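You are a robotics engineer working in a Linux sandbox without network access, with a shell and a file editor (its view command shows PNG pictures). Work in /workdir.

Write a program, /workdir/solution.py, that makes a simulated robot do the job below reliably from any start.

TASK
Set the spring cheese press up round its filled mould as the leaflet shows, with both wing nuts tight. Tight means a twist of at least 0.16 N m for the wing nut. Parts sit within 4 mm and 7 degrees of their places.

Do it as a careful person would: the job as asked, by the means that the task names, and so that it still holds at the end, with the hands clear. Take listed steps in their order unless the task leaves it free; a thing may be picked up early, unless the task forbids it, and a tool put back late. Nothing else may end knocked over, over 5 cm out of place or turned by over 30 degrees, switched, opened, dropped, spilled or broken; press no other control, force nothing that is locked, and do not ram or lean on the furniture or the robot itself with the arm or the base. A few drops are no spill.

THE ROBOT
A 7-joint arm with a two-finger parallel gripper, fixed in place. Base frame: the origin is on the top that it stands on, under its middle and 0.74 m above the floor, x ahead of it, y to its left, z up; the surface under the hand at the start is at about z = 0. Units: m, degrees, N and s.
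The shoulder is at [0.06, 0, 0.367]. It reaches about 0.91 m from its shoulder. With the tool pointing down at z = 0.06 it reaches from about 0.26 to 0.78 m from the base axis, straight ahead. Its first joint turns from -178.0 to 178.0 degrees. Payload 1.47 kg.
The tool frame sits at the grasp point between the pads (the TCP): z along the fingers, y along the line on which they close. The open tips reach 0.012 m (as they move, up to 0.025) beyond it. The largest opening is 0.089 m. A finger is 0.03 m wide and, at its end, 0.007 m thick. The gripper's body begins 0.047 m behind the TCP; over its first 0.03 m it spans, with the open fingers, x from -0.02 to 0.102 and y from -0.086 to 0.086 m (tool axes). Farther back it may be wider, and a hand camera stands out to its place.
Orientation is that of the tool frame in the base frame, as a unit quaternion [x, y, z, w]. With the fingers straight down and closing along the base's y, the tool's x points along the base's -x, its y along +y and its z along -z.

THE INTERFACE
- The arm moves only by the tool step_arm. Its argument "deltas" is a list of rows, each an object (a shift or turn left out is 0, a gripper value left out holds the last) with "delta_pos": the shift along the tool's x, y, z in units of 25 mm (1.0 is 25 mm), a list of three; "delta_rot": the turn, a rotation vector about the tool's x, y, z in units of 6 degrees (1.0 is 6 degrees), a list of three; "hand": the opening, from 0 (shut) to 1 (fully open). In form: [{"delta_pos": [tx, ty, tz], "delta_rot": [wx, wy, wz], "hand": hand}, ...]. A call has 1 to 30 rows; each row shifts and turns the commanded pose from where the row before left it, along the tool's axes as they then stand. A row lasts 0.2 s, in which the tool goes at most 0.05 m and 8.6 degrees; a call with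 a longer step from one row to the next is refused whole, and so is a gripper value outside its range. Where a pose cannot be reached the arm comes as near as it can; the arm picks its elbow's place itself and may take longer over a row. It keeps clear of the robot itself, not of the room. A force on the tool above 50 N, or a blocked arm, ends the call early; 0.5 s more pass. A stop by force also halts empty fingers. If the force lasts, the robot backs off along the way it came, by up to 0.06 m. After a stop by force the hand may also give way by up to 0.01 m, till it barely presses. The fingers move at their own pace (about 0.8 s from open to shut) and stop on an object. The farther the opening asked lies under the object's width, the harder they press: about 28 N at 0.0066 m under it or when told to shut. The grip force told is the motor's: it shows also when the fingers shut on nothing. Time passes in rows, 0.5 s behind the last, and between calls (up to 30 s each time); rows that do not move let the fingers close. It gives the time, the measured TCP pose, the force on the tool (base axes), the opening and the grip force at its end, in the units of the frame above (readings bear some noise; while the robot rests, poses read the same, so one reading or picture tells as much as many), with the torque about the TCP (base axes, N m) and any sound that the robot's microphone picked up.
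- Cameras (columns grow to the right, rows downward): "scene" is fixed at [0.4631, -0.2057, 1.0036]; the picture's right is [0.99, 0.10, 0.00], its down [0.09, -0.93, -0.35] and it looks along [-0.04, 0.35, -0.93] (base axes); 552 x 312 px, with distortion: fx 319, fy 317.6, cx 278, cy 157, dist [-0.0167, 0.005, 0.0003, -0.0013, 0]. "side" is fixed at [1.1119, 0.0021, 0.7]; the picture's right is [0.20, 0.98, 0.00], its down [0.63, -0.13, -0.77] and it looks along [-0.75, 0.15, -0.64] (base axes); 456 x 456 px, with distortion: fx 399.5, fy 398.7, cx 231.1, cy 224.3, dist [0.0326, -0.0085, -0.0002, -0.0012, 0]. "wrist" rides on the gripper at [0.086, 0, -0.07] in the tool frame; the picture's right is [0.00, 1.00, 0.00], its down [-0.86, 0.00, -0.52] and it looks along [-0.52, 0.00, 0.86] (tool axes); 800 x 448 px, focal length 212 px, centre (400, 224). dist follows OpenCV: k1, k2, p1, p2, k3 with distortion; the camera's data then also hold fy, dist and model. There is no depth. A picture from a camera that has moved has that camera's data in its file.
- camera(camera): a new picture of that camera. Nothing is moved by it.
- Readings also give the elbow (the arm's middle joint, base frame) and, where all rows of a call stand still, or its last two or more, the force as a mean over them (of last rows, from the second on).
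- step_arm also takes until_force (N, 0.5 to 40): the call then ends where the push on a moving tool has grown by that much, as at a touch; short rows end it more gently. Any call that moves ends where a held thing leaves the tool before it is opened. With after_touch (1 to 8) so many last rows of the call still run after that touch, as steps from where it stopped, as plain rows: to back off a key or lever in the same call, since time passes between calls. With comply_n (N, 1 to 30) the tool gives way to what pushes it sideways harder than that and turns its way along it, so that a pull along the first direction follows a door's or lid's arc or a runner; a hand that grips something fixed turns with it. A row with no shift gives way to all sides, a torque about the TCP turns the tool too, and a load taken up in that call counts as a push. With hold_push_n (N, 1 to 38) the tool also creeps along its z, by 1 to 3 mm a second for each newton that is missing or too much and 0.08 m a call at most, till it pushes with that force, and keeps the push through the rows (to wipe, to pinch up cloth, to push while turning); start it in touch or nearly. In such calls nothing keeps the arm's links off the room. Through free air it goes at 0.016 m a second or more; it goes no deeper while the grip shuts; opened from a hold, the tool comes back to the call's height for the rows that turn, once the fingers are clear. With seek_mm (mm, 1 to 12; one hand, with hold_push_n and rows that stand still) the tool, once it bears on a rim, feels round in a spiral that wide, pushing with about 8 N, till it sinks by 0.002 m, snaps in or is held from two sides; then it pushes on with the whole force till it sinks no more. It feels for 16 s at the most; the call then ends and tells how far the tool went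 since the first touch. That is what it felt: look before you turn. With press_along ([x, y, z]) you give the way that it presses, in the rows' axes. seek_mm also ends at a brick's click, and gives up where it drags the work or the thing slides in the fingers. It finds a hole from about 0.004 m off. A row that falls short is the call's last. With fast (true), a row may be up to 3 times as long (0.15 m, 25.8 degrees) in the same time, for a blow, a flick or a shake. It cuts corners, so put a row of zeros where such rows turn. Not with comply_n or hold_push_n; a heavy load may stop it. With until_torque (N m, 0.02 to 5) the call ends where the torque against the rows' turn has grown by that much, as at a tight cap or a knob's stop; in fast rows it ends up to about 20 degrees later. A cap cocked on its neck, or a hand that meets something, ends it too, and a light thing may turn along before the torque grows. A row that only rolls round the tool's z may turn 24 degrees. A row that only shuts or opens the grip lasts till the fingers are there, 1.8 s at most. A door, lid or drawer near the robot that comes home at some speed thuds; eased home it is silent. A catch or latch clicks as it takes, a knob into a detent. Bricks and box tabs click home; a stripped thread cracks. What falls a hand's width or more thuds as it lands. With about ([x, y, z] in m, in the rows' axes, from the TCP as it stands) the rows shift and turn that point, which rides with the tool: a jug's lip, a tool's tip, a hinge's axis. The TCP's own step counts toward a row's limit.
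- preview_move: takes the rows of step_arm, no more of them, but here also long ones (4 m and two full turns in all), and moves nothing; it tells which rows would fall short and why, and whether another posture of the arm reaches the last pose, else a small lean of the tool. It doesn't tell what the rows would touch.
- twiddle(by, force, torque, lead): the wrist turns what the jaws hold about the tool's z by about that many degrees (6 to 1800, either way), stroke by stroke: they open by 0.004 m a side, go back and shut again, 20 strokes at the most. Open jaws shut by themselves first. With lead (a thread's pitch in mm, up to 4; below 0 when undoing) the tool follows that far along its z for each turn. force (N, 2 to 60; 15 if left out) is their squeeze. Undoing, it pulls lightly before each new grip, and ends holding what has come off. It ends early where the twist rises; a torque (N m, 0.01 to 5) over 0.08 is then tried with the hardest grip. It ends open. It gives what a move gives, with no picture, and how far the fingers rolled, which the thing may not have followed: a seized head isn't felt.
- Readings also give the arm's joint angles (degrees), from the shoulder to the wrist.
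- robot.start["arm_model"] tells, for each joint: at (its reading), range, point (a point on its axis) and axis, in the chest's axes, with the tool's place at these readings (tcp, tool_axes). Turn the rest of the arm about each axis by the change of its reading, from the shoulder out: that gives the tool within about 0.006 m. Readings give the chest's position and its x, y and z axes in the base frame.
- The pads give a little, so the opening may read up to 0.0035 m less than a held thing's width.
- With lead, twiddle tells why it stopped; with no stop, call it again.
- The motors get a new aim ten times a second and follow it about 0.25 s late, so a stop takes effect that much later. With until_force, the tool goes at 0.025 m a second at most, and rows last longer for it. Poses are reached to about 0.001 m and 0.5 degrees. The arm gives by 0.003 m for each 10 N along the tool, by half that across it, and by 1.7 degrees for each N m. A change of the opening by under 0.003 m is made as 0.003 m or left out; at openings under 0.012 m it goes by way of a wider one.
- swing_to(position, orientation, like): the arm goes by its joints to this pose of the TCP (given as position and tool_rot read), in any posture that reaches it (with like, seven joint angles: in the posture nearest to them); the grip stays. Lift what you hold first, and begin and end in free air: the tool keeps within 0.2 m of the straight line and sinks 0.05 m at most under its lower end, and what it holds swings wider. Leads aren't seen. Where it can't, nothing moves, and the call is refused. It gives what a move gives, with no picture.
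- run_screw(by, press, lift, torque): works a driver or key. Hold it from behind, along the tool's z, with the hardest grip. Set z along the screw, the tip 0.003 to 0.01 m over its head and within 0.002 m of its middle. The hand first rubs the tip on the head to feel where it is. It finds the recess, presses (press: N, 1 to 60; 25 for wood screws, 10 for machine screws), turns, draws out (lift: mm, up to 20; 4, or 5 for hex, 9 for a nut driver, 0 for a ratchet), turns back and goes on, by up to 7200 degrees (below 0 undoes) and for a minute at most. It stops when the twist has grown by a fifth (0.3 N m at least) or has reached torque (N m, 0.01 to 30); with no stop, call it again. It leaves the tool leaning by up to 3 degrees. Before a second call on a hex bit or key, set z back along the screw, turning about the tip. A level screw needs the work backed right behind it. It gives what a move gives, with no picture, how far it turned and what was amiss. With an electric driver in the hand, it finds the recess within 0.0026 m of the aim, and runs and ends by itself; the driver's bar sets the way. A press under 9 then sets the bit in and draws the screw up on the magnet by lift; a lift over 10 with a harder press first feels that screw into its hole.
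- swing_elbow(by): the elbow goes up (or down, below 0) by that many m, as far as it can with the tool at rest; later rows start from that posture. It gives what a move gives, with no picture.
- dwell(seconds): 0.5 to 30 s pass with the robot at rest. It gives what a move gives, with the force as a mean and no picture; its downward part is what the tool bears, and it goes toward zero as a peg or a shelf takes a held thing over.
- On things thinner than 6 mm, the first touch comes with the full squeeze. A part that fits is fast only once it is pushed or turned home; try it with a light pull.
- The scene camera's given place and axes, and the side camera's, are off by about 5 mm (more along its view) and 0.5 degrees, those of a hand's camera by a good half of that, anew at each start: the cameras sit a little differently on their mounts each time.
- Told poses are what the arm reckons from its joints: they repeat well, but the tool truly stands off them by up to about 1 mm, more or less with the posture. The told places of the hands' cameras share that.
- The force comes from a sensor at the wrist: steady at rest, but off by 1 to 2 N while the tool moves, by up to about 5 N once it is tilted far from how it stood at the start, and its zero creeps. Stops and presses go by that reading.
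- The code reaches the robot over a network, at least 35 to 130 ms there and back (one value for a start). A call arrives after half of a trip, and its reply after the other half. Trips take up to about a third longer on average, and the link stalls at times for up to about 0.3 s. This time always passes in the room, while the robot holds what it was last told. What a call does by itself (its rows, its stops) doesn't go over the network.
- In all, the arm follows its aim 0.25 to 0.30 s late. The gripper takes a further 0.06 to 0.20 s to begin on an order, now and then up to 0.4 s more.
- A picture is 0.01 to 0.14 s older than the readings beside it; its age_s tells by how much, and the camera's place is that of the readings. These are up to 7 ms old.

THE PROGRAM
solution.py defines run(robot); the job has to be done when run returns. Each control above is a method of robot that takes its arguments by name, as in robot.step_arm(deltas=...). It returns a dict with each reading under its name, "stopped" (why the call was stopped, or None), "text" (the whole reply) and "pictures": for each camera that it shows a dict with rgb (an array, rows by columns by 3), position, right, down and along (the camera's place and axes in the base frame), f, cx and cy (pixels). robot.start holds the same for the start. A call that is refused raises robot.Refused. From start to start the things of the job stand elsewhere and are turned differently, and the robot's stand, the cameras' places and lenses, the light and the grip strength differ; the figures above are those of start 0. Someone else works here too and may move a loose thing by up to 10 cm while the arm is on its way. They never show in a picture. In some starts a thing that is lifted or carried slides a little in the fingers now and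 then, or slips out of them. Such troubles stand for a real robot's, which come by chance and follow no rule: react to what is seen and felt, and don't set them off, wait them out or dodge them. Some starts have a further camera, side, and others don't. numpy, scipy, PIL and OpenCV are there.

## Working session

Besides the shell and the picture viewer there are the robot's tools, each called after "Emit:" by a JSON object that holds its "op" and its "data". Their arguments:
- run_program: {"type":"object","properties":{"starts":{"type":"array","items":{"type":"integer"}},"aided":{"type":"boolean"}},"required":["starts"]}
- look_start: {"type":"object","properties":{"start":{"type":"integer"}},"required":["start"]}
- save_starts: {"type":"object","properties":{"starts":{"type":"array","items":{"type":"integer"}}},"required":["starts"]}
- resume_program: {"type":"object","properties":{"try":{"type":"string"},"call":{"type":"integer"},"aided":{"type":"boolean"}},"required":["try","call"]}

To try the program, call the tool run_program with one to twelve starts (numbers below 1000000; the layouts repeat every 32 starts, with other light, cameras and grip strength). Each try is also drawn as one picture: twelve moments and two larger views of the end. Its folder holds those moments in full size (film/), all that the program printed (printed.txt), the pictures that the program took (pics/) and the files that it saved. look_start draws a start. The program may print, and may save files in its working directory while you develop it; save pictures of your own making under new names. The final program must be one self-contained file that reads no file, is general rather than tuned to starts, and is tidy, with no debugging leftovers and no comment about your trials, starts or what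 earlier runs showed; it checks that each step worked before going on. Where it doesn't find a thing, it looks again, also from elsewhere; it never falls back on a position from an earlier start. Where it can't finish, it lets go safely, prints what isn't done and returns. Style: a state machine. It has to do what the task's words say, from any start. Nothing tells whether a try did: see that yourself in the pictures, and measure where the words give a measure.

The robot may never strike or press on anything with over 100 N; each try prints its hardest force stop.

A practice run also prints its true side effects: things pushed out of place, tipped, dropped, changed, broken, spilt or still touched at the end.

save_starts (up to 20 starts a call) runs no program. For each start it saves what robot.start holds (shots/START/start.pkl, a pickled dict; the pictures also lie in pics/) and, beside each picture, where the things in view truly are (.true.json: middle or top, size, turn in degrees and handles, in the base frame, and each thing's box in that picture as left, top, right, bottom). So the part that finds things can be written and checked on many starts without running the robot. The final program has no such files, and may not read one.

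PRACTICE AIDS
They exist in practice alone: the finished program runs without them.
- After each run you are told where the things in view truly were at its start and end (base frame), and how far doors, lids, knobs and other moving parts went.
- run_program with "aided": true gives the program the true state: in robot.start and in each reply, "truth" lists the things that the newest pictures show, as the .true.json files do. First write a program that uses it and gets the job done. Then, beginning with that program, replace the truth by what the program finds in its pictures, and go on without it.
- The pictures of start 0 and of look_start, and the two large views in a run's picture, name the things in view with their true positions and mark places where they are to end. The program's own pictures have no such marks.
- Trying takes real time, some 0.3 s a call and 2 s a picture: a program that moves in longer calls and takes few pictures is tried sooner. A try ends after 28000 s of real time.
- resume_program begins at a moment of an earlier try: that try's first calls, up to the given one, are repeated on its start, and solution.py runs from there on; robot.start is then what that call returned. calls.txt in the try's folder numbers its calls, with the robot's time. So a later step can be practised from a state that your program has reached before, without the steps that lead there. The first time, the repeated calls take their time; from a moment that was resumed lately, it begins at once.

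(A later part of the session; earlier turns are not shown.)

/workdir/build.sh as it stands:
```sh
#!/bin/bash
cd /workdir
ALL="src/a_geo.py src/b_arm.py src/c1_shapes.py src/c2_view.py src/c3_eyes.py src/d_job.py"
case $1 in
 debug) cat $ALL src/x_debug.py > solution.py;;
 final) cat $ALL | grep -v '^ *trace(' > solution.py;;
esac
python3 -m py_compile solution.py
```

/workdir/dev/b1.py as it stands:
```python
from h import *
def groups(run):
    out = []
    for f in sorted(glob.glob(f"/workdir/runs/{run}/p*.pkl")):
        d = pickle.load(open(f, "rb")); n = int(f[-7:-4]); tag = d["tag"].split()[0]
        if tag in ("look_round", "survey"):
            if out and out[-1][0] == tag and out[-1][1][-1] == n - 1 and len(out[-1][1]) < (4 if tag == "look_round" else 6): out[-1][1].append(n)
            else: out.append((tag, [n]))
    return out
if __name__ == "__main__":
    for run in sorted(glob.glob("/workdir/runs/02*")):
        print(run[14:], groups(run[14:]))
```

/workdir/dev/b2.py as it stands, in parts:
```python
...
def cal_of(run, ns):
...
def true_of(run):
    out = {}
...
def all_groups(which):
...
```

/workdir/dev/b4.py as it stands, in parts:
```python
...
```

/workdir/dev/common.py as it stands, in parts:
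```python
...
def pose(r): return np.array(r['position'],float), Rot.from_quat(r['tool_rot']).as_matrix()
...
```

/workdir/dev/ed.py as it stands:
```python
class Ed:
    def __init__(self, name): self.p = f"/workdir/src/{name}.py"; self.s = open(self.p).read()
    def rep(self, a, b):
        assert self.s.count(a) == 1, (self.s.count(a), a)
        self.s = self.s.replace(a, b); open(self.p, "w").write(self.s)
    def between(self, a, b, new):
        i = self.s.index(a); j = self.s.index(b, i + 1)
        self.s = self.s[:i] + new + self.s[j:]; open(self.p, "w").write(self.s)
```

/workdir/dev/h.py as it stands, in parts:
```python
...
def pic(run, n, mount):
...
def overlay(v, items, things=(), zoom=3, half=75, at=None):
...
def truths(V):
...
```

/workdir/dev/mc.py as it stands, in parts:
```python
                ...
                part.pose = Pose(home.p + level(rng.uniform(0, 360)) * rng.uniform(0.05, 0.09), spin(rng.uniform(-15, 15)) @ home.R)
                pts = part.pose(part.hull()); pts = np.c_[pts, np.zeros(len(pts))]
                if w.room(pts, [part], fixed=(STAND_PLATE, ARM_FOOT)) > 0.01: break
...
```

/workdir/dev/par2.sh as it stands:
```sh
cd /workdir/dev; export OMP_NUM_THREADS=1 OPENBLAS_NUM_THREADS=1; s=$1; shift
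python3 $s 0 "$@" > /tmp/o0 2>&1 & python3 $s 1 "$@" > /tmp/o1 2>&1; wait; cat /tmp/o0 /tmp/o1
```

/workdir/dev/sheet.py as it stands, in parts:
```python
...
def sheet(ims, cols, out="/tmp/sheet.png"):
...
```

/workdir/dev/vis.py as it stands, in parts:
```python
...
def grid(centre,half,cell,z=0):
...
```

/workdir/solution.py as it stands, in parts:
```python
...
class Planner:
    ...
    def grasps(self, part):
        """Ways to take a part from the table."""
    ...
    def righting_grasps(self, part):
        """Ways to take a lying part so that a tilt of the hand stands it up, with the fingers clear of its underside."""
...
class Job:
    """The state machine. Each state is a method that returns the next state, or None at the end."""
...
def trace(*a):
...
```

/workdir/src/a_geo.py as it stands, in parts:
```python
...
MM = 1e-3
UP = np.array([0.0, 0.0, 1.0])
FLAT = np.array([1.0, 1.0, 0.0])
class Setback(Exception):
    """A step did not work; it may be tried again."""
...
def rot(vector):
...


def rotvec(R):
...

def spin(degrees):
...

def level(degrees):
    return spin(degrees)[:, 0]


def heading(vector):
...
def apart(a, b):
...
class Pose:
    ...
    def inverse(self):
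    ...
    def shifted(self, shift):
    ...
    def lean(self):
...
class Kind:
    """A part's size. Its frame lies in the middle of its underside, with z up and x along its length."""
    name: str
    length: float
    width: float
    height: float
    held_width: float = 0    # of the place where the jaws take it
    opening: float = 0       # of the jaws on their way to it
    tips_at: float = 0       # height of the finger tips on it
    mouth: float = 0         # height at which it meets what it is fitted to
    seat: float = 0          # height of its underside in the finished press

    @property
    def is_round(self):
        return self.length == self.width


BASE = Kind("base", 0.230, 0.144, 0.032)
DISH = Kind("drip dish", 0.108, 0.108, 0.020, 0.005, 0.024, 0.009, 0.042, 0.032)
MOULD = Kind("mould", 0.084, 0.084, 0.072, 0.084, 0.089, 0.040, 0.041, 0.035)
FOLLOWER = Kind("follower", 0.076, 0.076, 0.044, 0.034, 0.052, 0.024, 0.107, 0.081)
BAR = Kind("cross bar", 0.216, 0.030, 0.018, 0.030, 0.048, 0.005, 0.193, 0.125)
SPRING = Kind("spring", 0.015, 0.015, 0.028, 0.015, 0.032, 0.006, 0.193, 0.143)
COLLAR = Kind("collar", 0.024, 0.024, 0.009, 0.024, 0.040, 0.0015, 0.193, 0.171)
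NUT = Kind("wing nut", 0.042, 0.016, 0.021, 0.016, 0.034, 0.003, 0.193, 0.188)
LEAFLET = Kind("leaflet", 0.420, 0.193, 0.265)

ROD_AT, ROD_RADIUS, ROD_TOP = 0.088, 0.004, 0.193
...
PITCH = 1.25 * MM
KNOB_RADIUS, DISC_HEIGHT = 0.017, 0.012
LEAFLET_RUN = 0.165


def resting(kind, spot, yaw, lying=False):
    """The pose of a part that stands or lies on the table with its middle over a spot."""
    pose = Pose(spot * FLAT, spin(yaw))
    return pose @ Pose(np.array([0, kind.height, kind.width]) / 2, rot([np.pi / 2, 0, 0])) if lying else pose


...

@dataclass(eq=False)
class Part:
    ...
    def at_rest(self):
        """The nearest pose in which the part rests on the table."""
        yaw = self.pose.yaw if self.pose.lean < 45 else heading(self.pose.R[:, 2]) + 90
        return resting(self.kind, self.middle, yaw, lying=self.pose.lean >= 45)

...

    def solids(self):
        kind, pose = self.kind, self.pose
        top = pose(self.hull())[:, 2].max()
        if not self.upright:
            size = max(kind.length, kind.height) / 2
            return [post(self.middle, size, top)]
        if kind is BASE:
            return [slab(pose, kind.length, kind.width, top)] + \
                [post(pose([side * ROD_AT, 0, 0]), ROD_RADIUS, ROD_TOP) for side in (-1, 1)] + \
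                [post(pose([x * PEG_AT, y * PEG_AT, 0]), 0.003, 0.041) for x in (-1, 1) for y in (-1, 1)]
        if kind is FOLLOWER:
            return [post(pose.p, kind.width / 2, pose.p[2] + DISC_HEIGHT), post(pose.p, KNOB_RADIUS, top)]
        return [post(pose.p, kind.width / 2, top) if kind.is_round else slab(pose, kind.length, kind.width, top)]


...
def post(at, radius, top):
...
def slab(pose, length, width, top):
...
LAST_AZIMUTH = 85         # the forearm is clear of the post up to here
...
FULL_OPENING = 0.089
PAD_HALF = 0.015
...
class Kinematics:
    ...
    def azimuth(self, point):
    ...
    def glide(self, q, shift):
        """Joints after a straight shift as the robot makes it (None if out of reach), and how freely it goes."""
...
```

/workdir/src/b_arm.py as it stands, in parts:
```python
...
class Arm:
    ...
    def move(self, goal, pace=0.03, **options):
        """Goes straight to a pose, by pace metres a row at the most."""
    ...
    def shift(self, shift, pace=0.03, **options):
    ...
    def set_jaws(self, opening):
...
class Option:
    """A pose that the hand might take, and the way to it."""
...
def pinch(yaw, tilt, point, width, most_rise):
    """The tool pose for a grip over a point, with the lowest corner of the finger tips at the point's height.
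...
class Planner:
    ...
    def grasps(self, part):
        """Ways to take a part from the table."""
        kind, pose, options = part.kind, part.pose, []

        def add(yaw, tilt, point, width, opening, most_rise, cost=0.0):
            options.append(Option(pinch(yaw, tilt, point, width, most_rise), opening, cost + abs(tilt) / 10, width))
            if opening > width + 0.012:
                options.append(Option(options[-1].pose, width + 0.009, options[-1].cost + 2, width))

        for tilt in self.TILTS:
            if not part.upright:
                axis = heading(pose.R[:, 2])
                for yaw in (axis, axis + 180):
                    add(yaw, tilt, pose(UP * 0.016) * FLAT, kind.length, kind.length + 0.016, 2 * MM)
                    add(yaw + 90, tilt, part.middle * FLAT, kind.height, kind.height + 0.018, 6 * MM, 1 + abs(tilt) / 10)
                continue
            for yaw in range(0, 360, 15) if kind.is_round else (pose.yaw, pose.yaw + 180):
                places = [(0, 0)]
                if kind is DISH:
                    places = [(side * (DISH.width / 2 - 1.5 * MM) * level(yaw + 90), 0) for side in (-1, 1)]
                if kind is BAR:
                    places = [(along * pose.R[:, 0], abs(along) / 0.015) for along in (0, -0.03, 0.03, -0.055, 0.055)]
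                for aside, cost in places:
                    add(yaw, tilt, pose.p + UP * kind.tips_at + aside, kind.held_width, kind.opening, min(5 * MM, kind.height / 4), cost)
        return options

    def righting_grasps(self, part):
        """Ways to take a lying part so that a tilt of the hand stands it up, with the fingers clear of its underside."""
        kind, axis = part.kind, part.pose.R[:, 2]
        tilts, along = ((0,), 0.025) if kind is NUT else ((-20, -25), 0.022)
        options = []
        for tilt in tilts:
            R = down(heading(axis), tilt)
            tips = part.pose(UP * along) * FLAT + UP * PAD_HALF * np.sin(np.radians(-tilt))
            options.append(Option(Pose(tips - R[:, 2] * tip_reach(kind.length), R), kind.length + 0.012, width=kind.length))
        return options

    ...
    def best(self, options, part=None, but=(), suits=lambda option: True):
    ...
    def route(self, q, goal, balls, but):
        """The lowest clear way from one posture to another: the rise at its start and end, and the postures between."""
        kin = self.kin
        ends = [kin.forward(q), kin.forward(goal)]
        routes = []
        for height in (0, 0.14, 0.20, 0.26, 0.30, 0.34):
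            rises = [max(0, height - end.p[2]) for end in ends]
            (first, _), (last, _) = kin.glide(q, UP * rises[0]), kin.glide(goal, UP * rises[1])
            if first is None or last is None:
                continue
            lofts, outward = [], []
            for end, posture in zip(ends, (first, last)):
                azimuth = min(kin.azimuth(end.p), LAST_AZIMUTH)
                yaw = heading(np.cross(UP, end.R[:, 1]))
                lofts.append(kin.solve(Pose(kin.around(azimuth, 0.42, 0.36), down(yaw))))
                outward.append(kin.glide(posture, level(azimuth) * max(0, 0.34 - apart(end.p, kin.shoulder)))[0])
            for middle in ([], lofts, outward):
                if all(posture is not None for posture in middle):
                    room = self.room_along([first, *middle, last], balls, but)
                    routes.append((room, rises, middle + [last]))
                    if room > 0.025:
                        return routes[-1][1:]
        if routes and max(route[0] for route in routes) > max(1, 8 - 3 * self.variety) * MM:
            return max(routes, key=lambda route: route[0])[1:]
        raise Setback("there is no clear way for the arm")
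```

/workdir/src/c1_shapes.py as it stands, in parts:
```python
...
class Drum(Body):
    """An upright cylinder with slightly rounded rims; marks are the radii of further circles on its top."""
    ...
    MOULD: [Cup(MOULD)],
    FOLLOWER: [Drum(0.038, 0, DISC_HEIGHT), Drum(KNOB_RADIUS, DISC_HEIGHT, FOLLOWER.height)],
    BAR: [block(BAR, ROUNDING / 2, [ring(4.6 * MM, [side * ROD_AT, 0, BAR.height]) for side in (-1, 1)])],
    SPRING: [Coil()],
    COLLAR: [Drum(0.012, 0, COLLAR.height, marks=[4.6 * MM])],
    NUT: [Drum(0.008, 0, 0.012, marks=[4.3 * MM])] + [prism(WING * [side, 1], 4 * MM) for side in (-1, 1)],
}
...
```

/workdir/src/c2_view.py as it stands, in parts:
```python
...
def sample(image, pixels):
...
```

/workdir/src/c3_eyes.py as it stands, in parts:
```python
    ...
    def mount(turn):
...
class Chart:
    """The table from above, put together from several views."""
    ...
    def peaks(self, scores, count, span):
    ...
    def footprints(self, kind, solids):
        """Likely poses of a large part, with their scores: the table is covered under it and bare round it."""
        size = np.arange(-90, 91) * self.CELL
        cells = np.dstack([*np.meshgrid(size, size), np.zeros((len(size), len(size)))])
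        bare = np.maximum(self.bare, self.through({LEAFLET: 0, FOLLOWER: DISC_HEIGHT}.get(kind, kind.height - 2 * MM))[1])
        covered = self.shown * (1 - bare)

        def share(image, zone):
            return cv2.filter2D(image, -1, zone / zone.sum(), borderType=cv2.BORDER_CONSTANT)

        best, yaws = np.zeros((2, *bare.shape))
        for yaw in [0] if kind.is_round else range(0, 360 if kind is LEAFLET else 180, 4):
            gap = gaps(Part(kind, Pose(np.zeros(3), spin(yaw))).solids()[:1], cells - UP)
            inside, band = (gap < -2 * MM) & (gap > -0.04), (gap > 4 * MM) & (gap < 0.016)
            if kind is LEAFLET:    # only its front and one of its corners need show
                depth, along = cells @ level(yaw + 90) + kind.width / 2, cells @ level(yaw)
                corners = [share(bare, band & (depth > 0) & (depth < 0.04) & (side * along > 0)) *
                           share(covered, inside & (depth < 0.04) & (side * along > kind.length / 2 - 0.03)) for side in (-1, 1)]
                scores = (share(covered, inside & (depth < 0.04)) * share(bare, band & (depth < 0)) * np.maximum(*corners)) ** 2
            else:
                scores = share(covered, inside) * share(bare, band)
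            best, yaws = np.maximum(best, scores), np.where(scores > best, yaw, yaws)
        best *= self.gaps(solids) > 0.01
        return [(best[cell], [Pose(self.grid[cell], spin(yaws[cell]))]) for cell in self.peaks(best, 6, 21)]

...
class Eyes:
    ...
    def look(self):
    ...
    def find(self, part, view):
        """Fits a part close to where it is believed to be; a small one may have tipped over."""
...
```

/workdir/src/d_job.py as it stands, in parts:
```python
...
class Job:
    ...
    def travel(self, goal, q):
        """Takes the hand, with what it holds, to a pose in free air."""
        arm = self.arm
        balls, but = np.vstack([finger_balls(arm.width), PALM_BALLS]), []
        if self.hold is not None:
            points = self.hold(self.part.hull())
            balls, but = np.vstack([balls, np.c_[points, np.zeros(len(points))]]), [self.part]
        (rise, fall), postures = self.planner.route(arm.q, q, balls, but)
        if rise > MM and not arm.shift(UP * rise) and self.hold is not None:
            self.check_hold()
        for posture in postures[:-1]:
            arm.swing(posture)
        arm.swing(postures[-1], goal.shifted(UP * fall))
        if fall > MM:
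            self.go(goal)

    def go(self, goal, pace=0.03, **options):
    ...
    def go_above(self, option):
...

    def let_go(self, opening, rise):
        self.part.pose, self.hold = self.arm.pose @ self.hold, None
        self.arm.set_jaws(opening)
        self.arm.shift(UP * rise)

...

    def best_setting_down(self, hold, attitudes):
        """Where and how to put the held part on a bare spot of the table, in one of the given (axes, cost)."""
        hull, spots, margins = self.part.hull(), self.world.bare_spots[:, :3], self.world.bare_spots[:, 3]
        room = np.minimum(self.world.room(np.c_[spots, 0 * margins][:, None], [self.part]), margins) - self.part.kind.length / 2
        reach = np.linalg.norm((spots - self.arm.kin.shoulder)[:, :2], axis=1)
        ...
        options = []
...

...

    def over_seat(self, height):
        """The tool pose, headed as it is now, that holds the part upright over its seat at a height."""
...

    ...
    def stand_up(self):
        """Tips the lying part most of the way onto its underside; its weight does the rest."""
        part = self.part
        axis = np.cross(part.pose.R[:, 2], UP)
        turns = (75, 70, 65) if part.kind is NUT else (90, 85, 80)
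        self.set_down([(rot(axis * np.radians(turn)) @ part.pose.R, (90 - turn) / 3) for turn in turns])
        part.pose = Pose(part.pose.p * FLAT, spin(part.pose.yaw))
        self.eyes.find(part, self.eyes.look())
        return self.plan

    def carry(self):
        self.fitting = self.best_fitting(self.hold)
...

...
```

```bash
cd /workdir && python3 - <<'EOF'
import sys; sys.path.insert(0, "/workdir/dev")
from ed import Ed
e = Ed("b_arm")
e.rep("""                outward.append(kin.glide(posture, level(azimuth) * max(0, 0.34 - apart(end.p, kin.shoulder)))[0])
""", """                if apart(end.p, kin.shoulder) < 0.28:
                    outward.append(kin.glide(posture, level(azimuth) * 0.14)[0])
""")
e.rep("""        kind, axis = part.kind, part.pose.R[:, 2]
        tilts, along = ((0,), 0.025) if kind is NUT else ((-20, -25), 0.022)
""", """        kind, axis = part.kind, part.pose.R[:, 2]
        if kind is BAR:
            edge = part.middle + UP * 5 * MM
            return [Option(pinch(part.pose.yaw + turn, 0, edge, kind.height, 0), kind.height + 0.018, width=kind.height) for turn in (0, 180)]
        tilts, along = ((0,), 0.022) if kind is NUT else ((-20, -25), 0.022)
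""")
e.rep("""        tilts, along = ((0,), 0.022) if kind is NUT else ((-20, -25), 0.022)
        options = []
        for tilt in tilts:
""", """        options = []
        for tilt in (0,) if kind is NUT else (-20, -25):
""")
e.rep("part.pose(UP * along) * FLAT + UP * PAD_HALF", "part.pose(UP * 0.022) * FLAT + UP * PAD_HALF")
e.rep("""            if not part.upright:
                axis = heading(pose.R[:, 2])
                for yaw in (axis, axis + 180):
                    add(yaw, tilt, pose(UP * 0.016) * FLAT, kind.length, kind.length + 0.016, 2 * MM)
""", """            if not part.upright:
                axis = heading(pose.R[:, 2])
                for yaw in (axis, axis + 180):
                    if kind is not BAR:
                        add(yaw, tilt, pose(UP * 0.016) * FLAT, kind.length, kind.length + 0.016, 2 * MM)
""")
e = Ed("a_geo")
e.rep('''def level(degrees):''', '''def tipped(yaw, lean):
    """Axes whose x heads for yaw and whose z leans from the upright by lean."""
    return spin(yaw) @ rot([np.radians(lean), 0, 0])


def level(degrees):''')
e.rep("""    seat: float = 0          # height of its underside in the finished press
""", """    seat: float = 0          # height of its underside in the finished press
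    leans: tuple = (0,)      # with which it can rest on the table
""")
e.rep('''        return self.length == self.width
''', '''        return self.length == self.width

    def hull(self):
        """Points round the part's bottom, its shoulder and its top."""
        if self.is_round:
            angles = np.linspace(0, 2 * np.pi, 16, endpoint=False)
            outline = np.c_[np.cos(angles), np.sin(angles)] * self.width / 2
        else:
            outline = np.array([(x * self.length, y * self.width) for x in np.linspace(-0.5, 0.5, 11) for y in (-0.5, 0.5)])
        top = outline * {FOLLOWER: 2 * KNOB_RADIUS / self.width, NUT: (1, 0.25)}.get(self, 1)
        rings = ((outline, 0), (outline, min(SHOULDER, self.height)), (top, self.height))
        return np.vstack([np.insert(points, 2, height, axis=1) for points, height in rings])
''')
e.rep("0.005, 0.193, 0.125)", "0.005, 0.193, 0.125, (0, 90))")
e.rep("0.006, 0.193, 0.143)", "0.006, 0.193, 0.143, (0, 90))")
e.rep("0.003, 0.193, 0.188)", "0.003, 0.193, 0.188, (0, 90, 121))")
e.rep("KNOB_RADIUS, DISC_HEIGHT = 0.017, 0.012\n", "KNOB_RADIUS = 0.017\nSHOULDER = 0.012          # height of the follower's disc, and of a nut's boss\n")
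e.between("def resting(", "@dataclass(eq=False)", '''def resting(kind, spot, R):
    """The pose, with the given axes, of a part that touches the table and has its middle over a spot."""
    return Pose((spot - R[:, 2] * kind.height / 2) * FLAT - UP * (kind.hull() @ R[2]).min(), R)


def ways_to_rest(kind, spot):
    """Poses that a small part may have at a spot, in steps of 45 degrees."""
    return [resting(kind, spot, tipped(yaw, lean)) for lean in kind.leans
            for yaw in range(0, (45 if kind.is_round else 180) if lean == 0 else (180 if kind.is_round else 360), 45)]


''')
e.between("        yaw = self.pose.yaw if self.pose.lean < 45", "    def solids(", '''        lean = min(self.kind.leans, key=lambda lean: abs(lean - self.pose.lean))
        return resting(self.kind, self.middle, tipped(heading(self.pose.R[:, 2]) + 90 if lean else self.pose.yaw, lean))

''')
e.rep("""        top = pose(self.hull())[:, 2].max()
        if not self.upright:
            size = max(kind.length, kind.height) / 2
            return [post(self.middle, size, top)]
""", """        top = pose(kind.hull())[:, 2].max()
        if not self.upright:
            return [slab(Pose(self.middle, pose.R), kind.length + 4 * MM, kind.height + 4 * MM, top)]
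""")
e.rep("pose.p[2] + DISC_HEIGHT", "pose.p[2] + SHOULDER")
e = Ed("c1_shapes")
e.rep("[Drum(0.038, 0, DISC_HEIGHT), Drum(KNOB_RADIUS, DISC_HEIGHT, FOLLOWER.height)]", "[Drum(FOLLOWER.width / 2, 0, SHOULDER), Drum(KNOB_RADIUS, SHOULDER, FOLLOWER.height)]")
e.rep("Drum(0.008, 0, 0.012, marks", "Drum(NUT.width / 2, 0, SHOULDER, marks")
e.rep("Drum(0.012, 0, COLLAR.height", "Drum(COLLAR.width / 2, 0, COLLAR.height")
e = Ed("c3_eyes")
e.rep("FOLLOWER: DISC_HEIGHT}", "FOLLOWER: SHOULDER}")
e.rep("return [(best[cell], [Pose(self.grid[cell], spin(yaws[cell]))]) for cell in self.peaks(best, 6, 21)]",
      "return [(best[cell], [resting(kind, self.grid[cell], tipped(yaws[cell], lean)) for lean in kind.leans])\n                for cell in self.peaks(best, 6, 21)]")
e = Ed("d_job")
e.rep("self.hold(self.part.hull())", "self.hold(self.part.kind.hull())")
e.rep("part.pose(part.hull())", "part.pose(part.kind.hull())")
e.between("    def best_setting_down(", "    def over_seat(", '''    def best_setting_down(self, attitudes):
        """Where and how to put the held part on a bare spot of the table, in one of the given (axes, cost)."""
        kind, world, kin = self.part.kind, self.world, self.arm.kin
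        spots, margins = world.bare_spots[:, :3], world.bare_spots[:, 3]
        room = np.minimum(world.room(np.c_[spots, 0 * margins][:, None], [self.part]), margins) - kind.length / 2
        costs = [abs(apart(spot, kin.shoulder) - 0.52) / 0.05 + apart(spot, world.base.pose.p) / 0.1 for spot in spots] + \\
            np.maximum(0, 0.14 - room) / 0.02
        good = [index for index in np.argsort(costs) if room[index] > 0.02 and kin.azimuth(spots[index]) < LAST_AZIMUTH]
        options = [Option(resting(kind, spots[index], spin(yaw) @ R) @ self.hold.inverse(),
                          min(self.grasp.width + 0.012, FULL_OPENING), costs[index] + cost)
                   for index in good[:12] for R, cost in attitudes for yaw in range(0, 360, 30)]
        return self.planner.best(options, but=[self.part])

    def set_down(self, attitudes, slide_out=0.0):
        option = self.best_setting_down(attitudes)
        if option is None:
            raise Setback(f"there is no place to set the {self.part.kind.name} down")
        self.go_above(option)
        self.go(option.pose.shifted(UP * 0.025))
        self.arm.move(option.pose.shifted(-UP * MM), 2 * MM, until_force=3)
        self.let_go(option.opening, option.rise, slide_out)

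''')
e.rep('''    def let_go(self, opening, rise):
        self.part.pose, self.hold = self.arm.pose @ self.hold, None
        self.arm.set_jaws(opening)
''', '''    def let_go(self, opening, rise, slide_out=0.0):
        self.part.pose, self.hold = self.arm.pose @ self.hold, None
        self.arm.set_jaws(opening)
        if slide_out:
            self.arm.shift(-self.arm.aim.R[:, 2] * slide_out, 4 * MM)
''')
e.between('''        part = self.part
        axis = np.cross(part.pose.R[:, 2], UP)''', "    def carry(", '''        part = self.part
        leans = (90,) if part.pose.lean > 105 else {BAR: (40, 45), SPRING: (0, 5, 10), NUT: (15, 20, 25)}[part.kind]
        self.set_down([(tipped(part.pose.yaw, lean), lean / 3) for lean in leans], 0.02 * (part.kind is BAR))
        if part.pose.lean < 60:
            part.pose = Pose(part.pose.p * FLAT, spin(part.pose.yaw))
        self.eyes.find(part, self.eyes.look())
        return self.plan

''')
EOF
grep -n "hull\|DISC_HEIGHT\|resting(" src/*.py dev/mc.py | cut -c1-160; ./build.sh debug; dev/par2.sh b4.py t
```

```text
src/a_geo.py:113:    def hull(self):
src/a_geo.py:143:def resting(kind, spot, R):
src/a_geo.py:145:    return Pose((spot - R[:, 2] * kind.height / 2) * FLAT - UP * (kind.hull() @ R[2]).min(), R)
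src/a_geo.py:150:    return [resting(kind, spot, tipped(yaw, lean)) for lean in kind.leans
src/a_geo.py:179:        return resting(self.kind, self.middle, tipped(heading(self.pose.R[:, 2]) + 90 if lean else self.pose.yaw, lean))
src/a_geo.py:183:        top = pose(kind.hull())[:, 2].max()
src/c3_eyes.py:113:        return [(best[cell], [resting(kind, self.grid[cell], tipped(yaws[cell], lean)) for lean in kind.leans])
src/d_job.py:56:            points = self.hold(self.part.kind.hull())
src/d_job.py:121:        options = [Option(resting(kind, spots[index], spin(yaw) @ R) @ self.hold.inverse(),
src/d_job.py:235:        overhang = 0.02 - gaps([STAND_PLATE], part.pose(part.kind.hull())).min()
dev/mc.py:12:                pts = part.pose(part.hull()); pts = np.c_[pts, np.zeros(len(pts))]
start4    28 25s bas 0.53/0.01 eaf 0.20/0.04 ss  0.71/0.14 ng  0.49/0.17 col 0.61/0.12 spr 0.25/0.16
start14   28 23s bas 0.53/0.20 eaf 0.36/0.09 ss  0.68/0.01 ng  0.46/0.13 col 0.53/0.17 spr 0.33/0.09
start15   13 26s bas 0.60/0.29 eaf 0.36/0.03 ss  0.76/0.08 llo 0.72/0.07 p d 0.48/0.14 mou 0.68/0.13 ng  0.46/0.17 col 0.53/0.13 spr 0.23/0.19
start22   61 19s bas 0.47/0.04 eaf 0.29/0.03 ng  0.40/0.21
start19   65 19s bas 0.62/0.03 eaf 0.36/0.04 ng  0.60/0.09
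    leaflet [ 5.16  4.05  0.09 -0.43  0.01]
start20   17 29s bas 0.51/0.01 eaf 0.37/0.04 ss  0.69/0.11 llo 0.56/0.04 p d 0.39/0.14 mou 0.53/0.16 ng  0.48/0.13 col 0.63/0.13 spr 0.23/0.04
start25   68 19s bas 0.52/0.07 eaf 0.35/0.06 ng  0.40/0.09
start27   73 17s bas 0.53/0.07 eaf 0.34/0.06 ng  0.48/0.10
start13   33 23s bas 0.52/0.01 eaf 0.22/0.04 ng  0.43/0.17 col 0.68/0.11 spr 0.19/0.13
start14   46 23s bas 0.54/0.07 eaf 0.39/0.04 ng  0.52/0.12 col 0.59/0.16 spr 0.45/0.04
start15   26 27s bas 0.60/0.05 eaf 0.34/0.07 ss  0.79/0.15 llo 0.69/0.12 mou 0.59/0.26 ng  0.56/0.10 col 0.53/0.13 spr 0.35/0.14
start24   18 26s bas 0.46/0.02 eaf 0.32/0.05 ss  0.63/0.10 llo 0.48/0.05 mou 0.43/0.13 ng  0.35/0.23 col 0.43/0.13 spr 0.17/0.04
    spring [ 1.2  -2.58 -6.54  0.   89.99]
    spring [ 1.05  2.49 -6.57  0.   89.98]
start20   11 27s bas 0.55/0.19 eaf 0.30/0.06 ss  0.69/0.14 llo 0.57/0.04 p d 0.36/0.13 mou 0.52/0.11 ng  0.41/0.07 col 0.49/0.15 spr 0.35/0.10
start25   37 23s bas 0.52/0.04 eaf 0.33/0.04 ng  0.51/0.14 col 0.70/0.10 spr 0.24/0.17
start27   28 23s bas 0.50/0.00 eaf 0.26/0.04 ss  0.73/0.20 ng  0.50/0.21 col 0.54/0.10 spr 0.35/0.08
start28   18 22s bas 0.48/0.02 eaf 0.27/0.05 ss  0.68/0.13 llo 0.56/0.03 mou 0.46/0.05 ng  0.36/0.17 col 0.30/0.15 spr 0.28/0.16
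```

```bash
cd /workdir && cat > dev/b6.py <<'EOF'
from b2 import *
run, ns = "021_start24", list(range(18, 24))
c = cal_of(run, ns); c0 = cal_of(run, list(range(5, 11))); c1 = cal_of(run, [1, 2, 3, 4])
for x in (c, c0, c1): print(x.mount.p * 1e3, np.degrees(rotvec(x.mount.R)), x.warmth, x.light)
V = [pic(run, n, c) for n in ns]; T = truths(V); ims = []
for k, t in T:
    if k is SPRING:
        for v in V: ims.append(overlay(v, [(k, t)], zoom=5, half=25))
sheet(ims, 6)
EOF
cd dev; python3 b6.py; grep MOUNT ../runs/021_start24/log.txt
```

```text
[ 0.71 -0.62 -0.65] [ 0.02  0.07 -0.36] -0.034999999999999594 4.51644229888916
[ 1.03 -0.96 -1.19] [ 0.03 -0.01 -0.52] -0.034999999999999594 4.5184102058410645
[ 1.11 -0.71 -1.37] [ 0.17 -0.18 -0.45] -0.0449999999999996 4.548398971557617
  MOUNT [ 1.1    -0.7163 -1.3696] [ 0.1704 -0.1799 -0.4487] -0.0449999999999996 4.548399
  MOUNT [ 1.034  -0.9597 -1.1801] [ 0.0284 -0.0094 -0.533 ] -0.034999999999999594 4.51841
  MOUNT [ 0.6499 -0.5798 -0.6743] [ 0.0304  0.0792 -0.3533] -0.034999999999999594 4.5164423
```

View /tmp/sheet.png

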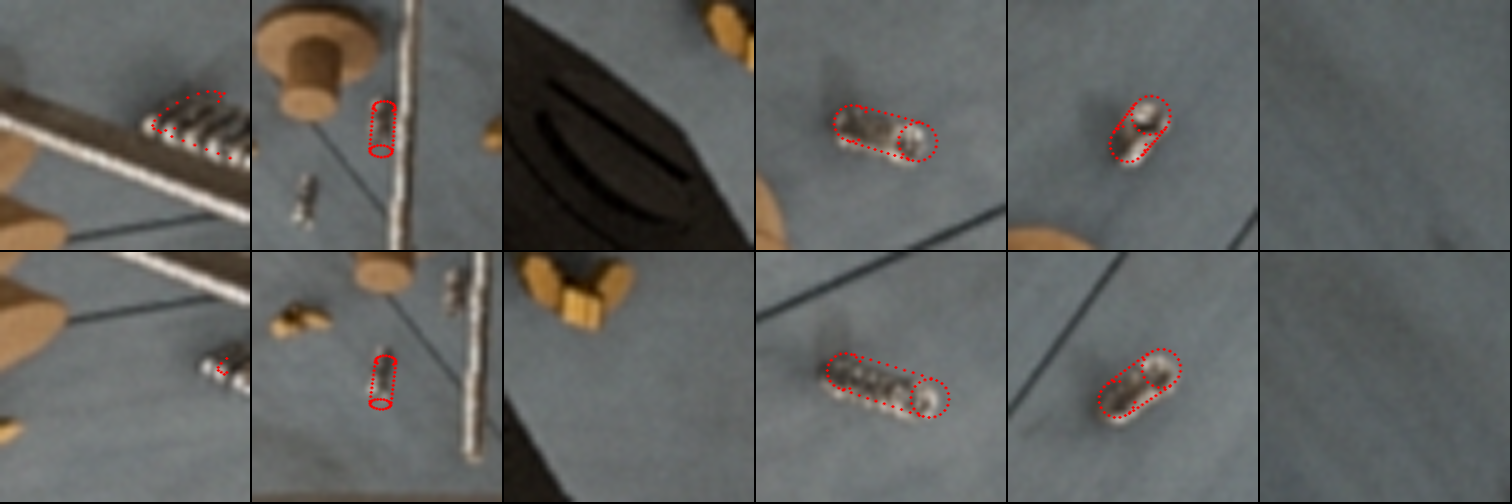

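```bash
cd /workdir && cat > dev/x_test1.py <<'EOF'


_choose, _plan = Job.choose, Job.plan
_t = {"bar": 0, "nut": 0}
def choose(self):
    w = self.world; bar = w.steps[3]
    if bar.upright and _t["bar"] < 3:
        self.part = bar; _t["bar"] += 1
        self.grasp = self.planner.best([o for o in self.planner.grasps(bar) if o.pose.lean > 175], bar); self.then = self.drop_bar
        return self.pick
    if not bar.upright:
        _t["bar"] = 9; self.part = bar; return self.plan
    lying = [n for n in w.nuts if not n.upright]
    if lying:
        self.part = lying[0]
        if _t["nut"] == 0:
            _t["nut"] = 1; self.grasp = self.planner.best(self.planner.righting_grasps(self.part), self.part); self.then = self.tip_nut
            if self.grasp: return self.pick
        _t["nut"] = 0
        return self.plan
    return self.finish
def plan(self):
    if self.part.upright: self.grasps = 0; return self.choose
    return _plan(self)
def drop_bar(self):
    o = None
    for h in (0.05, 0.065, 0.08, 0.1):
        keep = self.world.bare_spots.copy(); 
        import types
        g = globals(); r0 = g["resting"]; g["resting"] = lambda k, s, R: r0(k, s, R).shifted(UP * h)
        o = self.best_setting_down([(tipped(0, l), 0) for l in (75, -75)]); g["resting"] = r0
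        if o: break
    trace("DROP", h, o and o.pose.p)
    self.go_above(o); self.go(o.pose); self.let_go(0.05, 0.1, 0.03); self.setbacks = 0
    return self.survey
def tip_nut(self):
    self.set_down([(tipped(0, 124), 0)]); return self.survey
Job.choose, Job.plan, Job.drop_bar, Job.tip_nut = choose, plan, drop_bar, tip_nut
EOF
./build.sh debug; cat dev/x_test1.py >> solution.py
```

```text
(no output)
```

Emit:
{"op": "run_program", "data": {"starts": [26,30,19], "aided": true}}

```text
start 26: the program ran to its end; ended at 373 s after 177 calls; force stops 0; side effects: none; picture: runs/023_start26/film.png
truly, at the start (base frame, m): press base middle [0.402, -0.139, 0.096], turned -46.0 degrees; drip dish middle [0.187, -0.192, 0.01], turned -37.0 degrees; filled cheese mould middle [0.276, 0.075, 0.036], turned 143.0 degrees; cheese follower middle [0.623, -0.383, 0.022], turned -147.0 degrees; cross bar middle [0.271, -0.295, 0.009], turned -115.0 degrees; press spring middle [0.513, -0.075, 0.014], turned 121.0 degrees; thrust collar middle [0.497, -0.286, 0.005], turned -140.0 degrees; press spring middle [0.33, -0.364, 0.014], turned 104.0 degrees; thrust collar middle [0.701, -0.337, 0.005], turned -8.0 degrees; wing nut middle [0.566, -0.295, 0.008], turned 119.0 degrees; wing nut middle [0.65, -0.179, 0.008], turned 26.0 degrees; cheese press leaflet middle [0.595, 0.073, 0.133], turned -44.0 degrees
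truly, at the end (base frame, m): 
Not done: drip dish not fitted, mould not fitted, follower not fitted, cross bar not fitted, spring not fitted, spring not fitted, collar not fitted, collar not fitted, wing nut not fitted, wing nut not fitted, wing nut not tight, wing nut not tight

start 30: the program ran to its end; ended at 405 s after 210 calls; force stops 0; side effects: none; picture: runs/023_start30/film.png
truly, at the start (base frame, m): press base middle [0.438, 0.132, 0.096], turned -1.0 degrees; drip dish middle [0.182, 0.139, 0.01], turned 13.0 degrees; filled cheese mould middle [0.119, 0.277, 0.036], turned -176.0 degrees; cheese follower middle [0.705, 0.233, 0.022], turned -60.0 degrees; cross bar middle [0.512, -0.069, 0.009], turned 4.0 degrees; press spring middle [0.447, 0.231, 0.014], turned 83.0 degrees; thrust collar middle [0.643, 0.004, 0.005], turned 16.0 degrees; press spring middle [0.639, 0.143, 0.014], turned 136.0 degrees; thrust collar middle [0.554, -0.181, 0.005], turned 29.0 degrees; wing nut middle [0.628, 0.083, 0.008], turned 122.0 degrees; wing nut middle [0.694, 0.15, 0.008], turned -9.0 degrees; cheese press leaflet middle [0.412, 0.388, 0.133], turned -4.0 degrees
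truly, at the end (base frame, m): press base middle [0.438, 0.132, 0.096], turned -1.0 degrees; drip dish middle [0.182, 0.139, 0.01], turned 13.0 degrees; filled cheese mould middle [0.119, 0.277, 0.036], turned -176.0 degrees; cheese follower middle [0.705, 0.233, 0.022], turned -60.0 degrees; cross bar middle [0.706, -0.146, 0.009], turned 35.0 degrees; press spring middle [0.447, 0.231, 0.014], turned 83.0 degrees; thrust collar middle [0.643, 0.004, 0.005], turned 16.0 degrees; press spring middle [0.639, 0.143, 0.014], turned 136.0 degrees; thrust collar middle [0.554, -0.181, 0.005], turned 29.0 degrees; wing nut middle [0.529, -0.054, 0.011], turned 68.0 degrees; wing nut middle [0.368, -0.146, 0.011], turned 155.0 degrees
Not done: drip dish not fitted, mould not fitted, follower not fitted, cross bar not fitted, spring not fitted, spring not fitted, collar not fitted, collar not fitted, wing nut not fitted, wing nut not fitted, wing nut not tight, wing nut not tight

start 19: the program ran to its end; ended at 385 s after 199 calls; force stops 0; side effects: none; picture: runs/023_start19/film.png
truly, at the start (base frame, m): press base middle [0.262, 0.43, 0.096], turned 65.0 degrees; drip dish middle [0.203, 0.155, 0.01], turned 51.0 degrees; filled cheese mould middle [0.074, 0.32, 0.036], turned -8.0 degrees; cheese follower middle [0.409, 0.699, 0.022], turned -29.0 degrees; cross bar middle [0.437, 0.197, 0.009], turned -38.0 degrees; press spring middle [0.631, 0.337, 0.014], turned 92.0 degrees; thrust collar middle [0.639, 0.39, 0.005], turned 91.0 degrees; press spring middle [0.336, 0.59, 0.014], turned -76.0 degrees; thrust collar middle [0.461, 0.301, 0.005], turned -167.0 degrees; wing nut middle [0.557, 0.603, 0.008], turned 146.0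 degrees; wing nut middle [0.506, 0.241, 0.008], turned -83.0 degrees
truly, at the end (base frame, m): press base middle [0.262, 0.43, 0.096], turned 65.0 degrees; drip dish middle [0.203, 0.155, 0.01], turned 51.0 degrees; filled cheese mould middle [0.074, 0.32, 0.036], turned -8.0 degrees; cheese follower middle [0.409, 0.699, 0.022], turned -29.0 degrees; cross bar middle [0.504, 0.455, 0.009], turned 150.0 degrees; press spring middle [0.631, 0.337, 0.014], turned 92.0 degrees; thrust collar middle [0.639, 0.39, 0.005], turned 91.0 degrees; press spring middle [0.336, 0.59, 0.014], turned -76.0 degrees; thrust collar middle [0.461, 0.301, 0.005], turned -167.0 degrees; wing nut middle [0.422, 0.397, 0.011], turned -144.0 degrees; wing nut middle [0.565, 0.231, 0.011], turned 134.0 degrees
Not done: drip dish not fitted, mould not fitted, follower not fitted, cross bar not fitted, spring not fitted, spring not fitted, collar not fitted, collar not fitted, wing nut not fitted, wing nut not fitted, wing nut not tight, wing nut not tight
```

```bash
cd /workdir && for s in 26 30 19; do echo == $s; grep "STATE s\|STATE d\|STATE t\|STATE r\|SETBACK\|FIT \|DROP\|    cross bar\|    wing nut\|thud" runs/023_start$s/log.txt | cut -c1-100 | tail -n +9 | tr '\n' ';' | sed 's/STATE /\n/g; s/  */ /g; s/cross bar/bar/g; s/wing nut/nut/g'; done
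```

```text
== 26
 FIT bar q 0.78 err [ 0.6 -0.4 0. ] yaw -0.5 lean 0/0;
drop_bar bar;DROP 0.05 [ 0.4189 -0.5083 0.0717];
survey bar; bar err [0.1 0. 0. ] yaw 0.2 lean 90/90; nut err [-0.2 0.2 -0.1] yaw -3.6 lean 90/90; nut err [-1.3 -0.3 -0.1] yaw -0.7 lean 90/90; FIT bar q 0.75 err [ 1. -1.2 0. ] yaw 0.1 lean 90/90; FIT bar q 0.73 err [ 1.2 -1. -0.1] yaw 0.1 lean 90/90;
stand_up bar; FIT bar q 0.77 at [ 0.4502 -0.4387 0.0089] yaw 121 lean 0; FIT nut q 0.49 at [ 0.6504 -0.1792 0.008 ] yaw 28 lean 90; FIT nut q 0.51 at [ 0.651 -0.1793 0.008 ] yaw 26 lean 90;
tip_nut nut;
survey nut; bar at [ 0.4494 -0.438 0.0088] yaw 121 lean 0; nut at [ 0.5747 -0.1313 0.0079] yaw 35 lean 90; nut at [ 0.5644 -0.2953 0.0079] yaw 118 lean 90; FIT nut q 0.43 at [ 0.5752 -0.1309 0.0079] yaw 22 lean 90; FIT nut q 0.38 at [ 0.5752 -0.1318 0.008 ] yaw 27 lean 90; FIT nut q 0.34 at [ 0.575 -0.1318 0.0079] yaw 27 lean 90;
stand_up nut; FIT nut q 0.50 at [ 0.2975 -0.4794 0.0105] yaw 103 lean 0; FIT nut q 0.53 at [ 0.5654 -0.2963 0.008 ] yaw 119 lean 90; FIT nut q 0.35 at [ 0.5659 -0.2959 0.008 ] yaw 118 lean 90;
tip_nut nut;
survey nut; bar at [ 0.4494 -0.4382 0.0088] yaw 121 lean 0; nut at [ 0.2972 -0.4782 0.0104] yaw 102 lean 0; nut at [ 0.6006 -0.2328 0.0079] yaw -22 lean 90; FIT nut q 0.44 at [ 0.6009 -0.2332 0.008 ] yaw -16 lean 90; FIT nut q 0.37 at [ 0.601 -0.2333 0.008 ] yaw -17 lean 90;
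stand_up nut; FIT nut q 0.48 at [ 0.611 -0.1931 0.0105] yaw 178 lean 0;== 30
 FIT bar q 0.80 err [-0.3 -0.4 0.1] yaw -0.1 lean 0/0;
drop_bar bar;DROP 0.05 [ 0.3965 -0.1275 0.0718];
survey bar; bar err [-0.3 -0.2 -0.4] yaw -0.2 lean 90/90; nut err [-0.9 0.6 -0.1] yaw -1.3 lean 90/90; nut err [-0.2 0.2 -0.1] yaw -0.7 lean 90/90; FIT bar q 0.78 err [0.1 0.2 0.1] yaw -0.3 lean 90/90; FIT bar q 0.81 err [ 0.2 0.3 -0. ] yaw -0.3 lean 90/90;
stand_up bar; FIT bar q 0.78 err [ 0.3 -0.4 -0.2] yaw -0.4 lean 0/0; FIT nut q 0.58 err [-0.5 0.6 0. ] yaw -0.4 lean 90/90; FIT nut q 0.55 err [ 0.5 0.5 -0. ] yaw 0.8 lean 90/90;
tip_nut nut;
survey nut; bar err [-0.1 -0.3 -0.1] yaw -0.5 lean 0/0; nut err [ 0.2 1.2 -0.1] yaw 2.6 lean 90/90; nut err [-0.4 0.3 -0. ] yaw -0.0 lean 90/90; FIT nut q 0.48 err [ 0.2 0.6 -0. ] yaw -7.3 lean 90/90; FIT nut q 0.40 err [-0.2 1. -0.1] yaw -4.6 lean 90/90;
stand_up nut; FIT nut q 0.55 err [ 0.5 -0.5 -0.5] yaw 0.1 lean 0/0; FIT nut q 0.48 err [0.9 1. 0. ] yaw -2.4 lean 90/90; FIT nut q 0.55 err [0.1 0.7 0.1] yaw -0.5 lean 90/90;
tip_nut nut;
survey nut; bar err [-1. -0.1 -0.2] yaw -0.3 lean 0/0; nut err [-0.1 -0.5 -0.8] yaw 0.4 lean 0/0; nut err [-0.2 0.5 0.5] yaw 0.3 lean 121/121; FIT nut q 0.33 err [0.1 0.8 0.7] yaw 0.4 lean 121/121; FIT nut q 0.47 err [0.3 0.3 0.7] yaw -0.3 lean 121/121;
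stand_up nut; FIT nut q 0.51 err [ 1.9 1.1 -0. ] yaw -2.0 lean 90/90; FIT nut q 0.41 err [ 0.5 0.6 -0. ] yaw -3.7 lean 90/90; FIT nut q 0.36 err [ 0.8 0.3 -0. ] yaw -5.2 lean 90/90;
stand_up nut; FIT nut q 0.51 err [-0.1 -1.6 -0.5] yaw 0.0 lean 0/0;== 19
 FIT bar q 0.84 err [ 1.7 -0. 0. ] yaw -0.4 lean 0/0;
drop_bar bar;DROP 0.05 [0.5078 0.4236 0.0716];
survey bar; bar err [ 1. -1.6 -0. ] yaw 0.1 lean 0/0; nut err [ 1.5 -0.6 0. ] yaw 0.1 lean 90/90; nut err [ 0. -2.7 -0.1] yaw -0.5 lean 90/90; FIT bar q 0.83 err [ 1.6 -0.2 -0.4] yaw 0.1 lean 0/0; FIT bar q 0.82 err [ 1.5 0.1 -0.6] yaw 0.1 lean 0/0;
drop_bar bar;DROP 0.05 [0.4946 0.4195 0.0726];
survey bar; bar err [ 1.4 -2. -0.5] yaw -0.2 lean 90/90; nut err [ 0.1 -3.5 -0.2] yaw -1.7 lean 90/90; nut err [ 1.8 -1.1 -0.1] yaw -1.0 lean 90/90; FIT bar q 0.83 err [ 1.7 -1. -0.2] yaw -0.0 lean 90/90; FIT bar q 0.83 err [ 1.6 -0.5 -0.3] yaw -0.0 lean 90/90;
stand_up bar; FIT bar q 0.77 err [ 1.9 -1.1 -0.3] yaw -0.3 lean 0/0; FIT nut q 0.53 err [ 0.1 -0.1 0. ] yaw -0.9 lean 90/90; FIT nut q 0.48 err [-0. -0.5 0. ] yaw -0.4 lean 90/90;
relocate nut; FIT nut q 0.58 err [ 1.9 -1.4 -0. ] yaw -1.6 lean 90/90; FIT nut q 0.54 err [ 2. -0.7 -0. ] yaw -3.4 lean 90/90; FIT nut q 0.30 err [ 1.4 -1. -0.1] yaw -5.2 lean 90/90;
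stand_up nut; FIT nut q 0.61 err [ 2.1 -1.4 -0.5] yaw -0.2 lean 0/0; FIT nut q 0.61 err [ 2.2 -1.1 0. ] yaw -1.0 lean 90/90; FIT nut q 0.62 err [ 1.7 -1.1 0. ] yaw -0.9 lean 90/90;
tip_nut nut;
survey nut; bar err [ 0.6 -1.1 -0.2] yaw -0.3 lean 0/0; nut err [ 0. -0.1 -0.1] yaw -0.4 lean 90/90; nut err [ 0.6 -0.6 -0.7] yaw 0.8 lean 0/0; FIT nut q 0.56 err [ 1.1 -0.9 -0. ] yaw 6.4 lean 90/90; FIT nut q 0.43 err [ 0.2 -1. -0. ] yaw 5.4 lean 90/90;
stand_up nut; FIT nut q 0.63 err [-0. -1.6 -0.5] yaw 0.4 lean 0/0;
```

View /workdir/runs/023_start26/film.png

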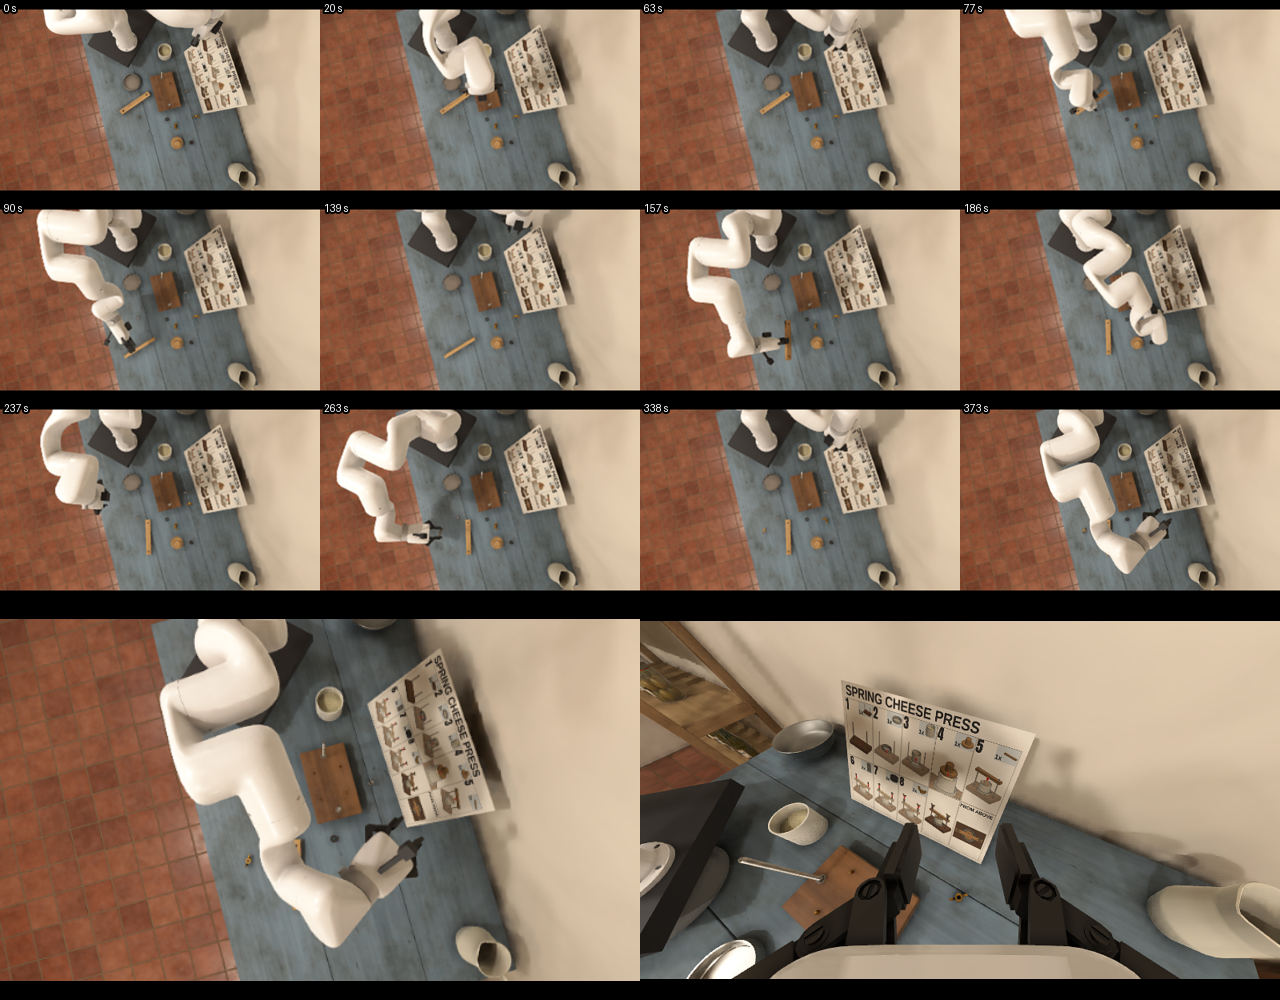

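```bash
cd /workdir && cat > dev/b7.py <<'EOF'
from b2 import *
ims = []
for run, ns in all_groups("s"):
    c = cal_of(run, ns); V = [pic(run, n, c) for n in ns]; T = true_of(run); chart = Chart(V)
    x, y = np.meshgrid(np.arange(-1.0, 1.0, 0.005), np.arange(0.2, -0.75, -0.005)); P = T[LEAFLET](np.dstack([x, y, 0 * x]))
    px = (P - chart.grid[0, 0])[..., :2] / chart.CELL
    bare, shown = sample(chart.bare, px), sample(chart.shown, px)
    im = (np.dstack([shown * (1 - bare), bare, 0 * bare]) * 200).astype(np.uint8)
    s = T[LEAFLET].inverse()(np.array([0.06, 0, 0])); cv2.circle(im, (int((s[0] + 1) / 0.005), int((0.2 - s[1]) / 0.005)), 4, (255, 255, 255), -1)
    cv2.putText(im, run[9:], (2, 14), 0, 0.5, (255, 255, 255)); ims.append(im)
sheet(ims, 4)
EOF
cd dev; python3 b7.py
```

```text
(no output)
```

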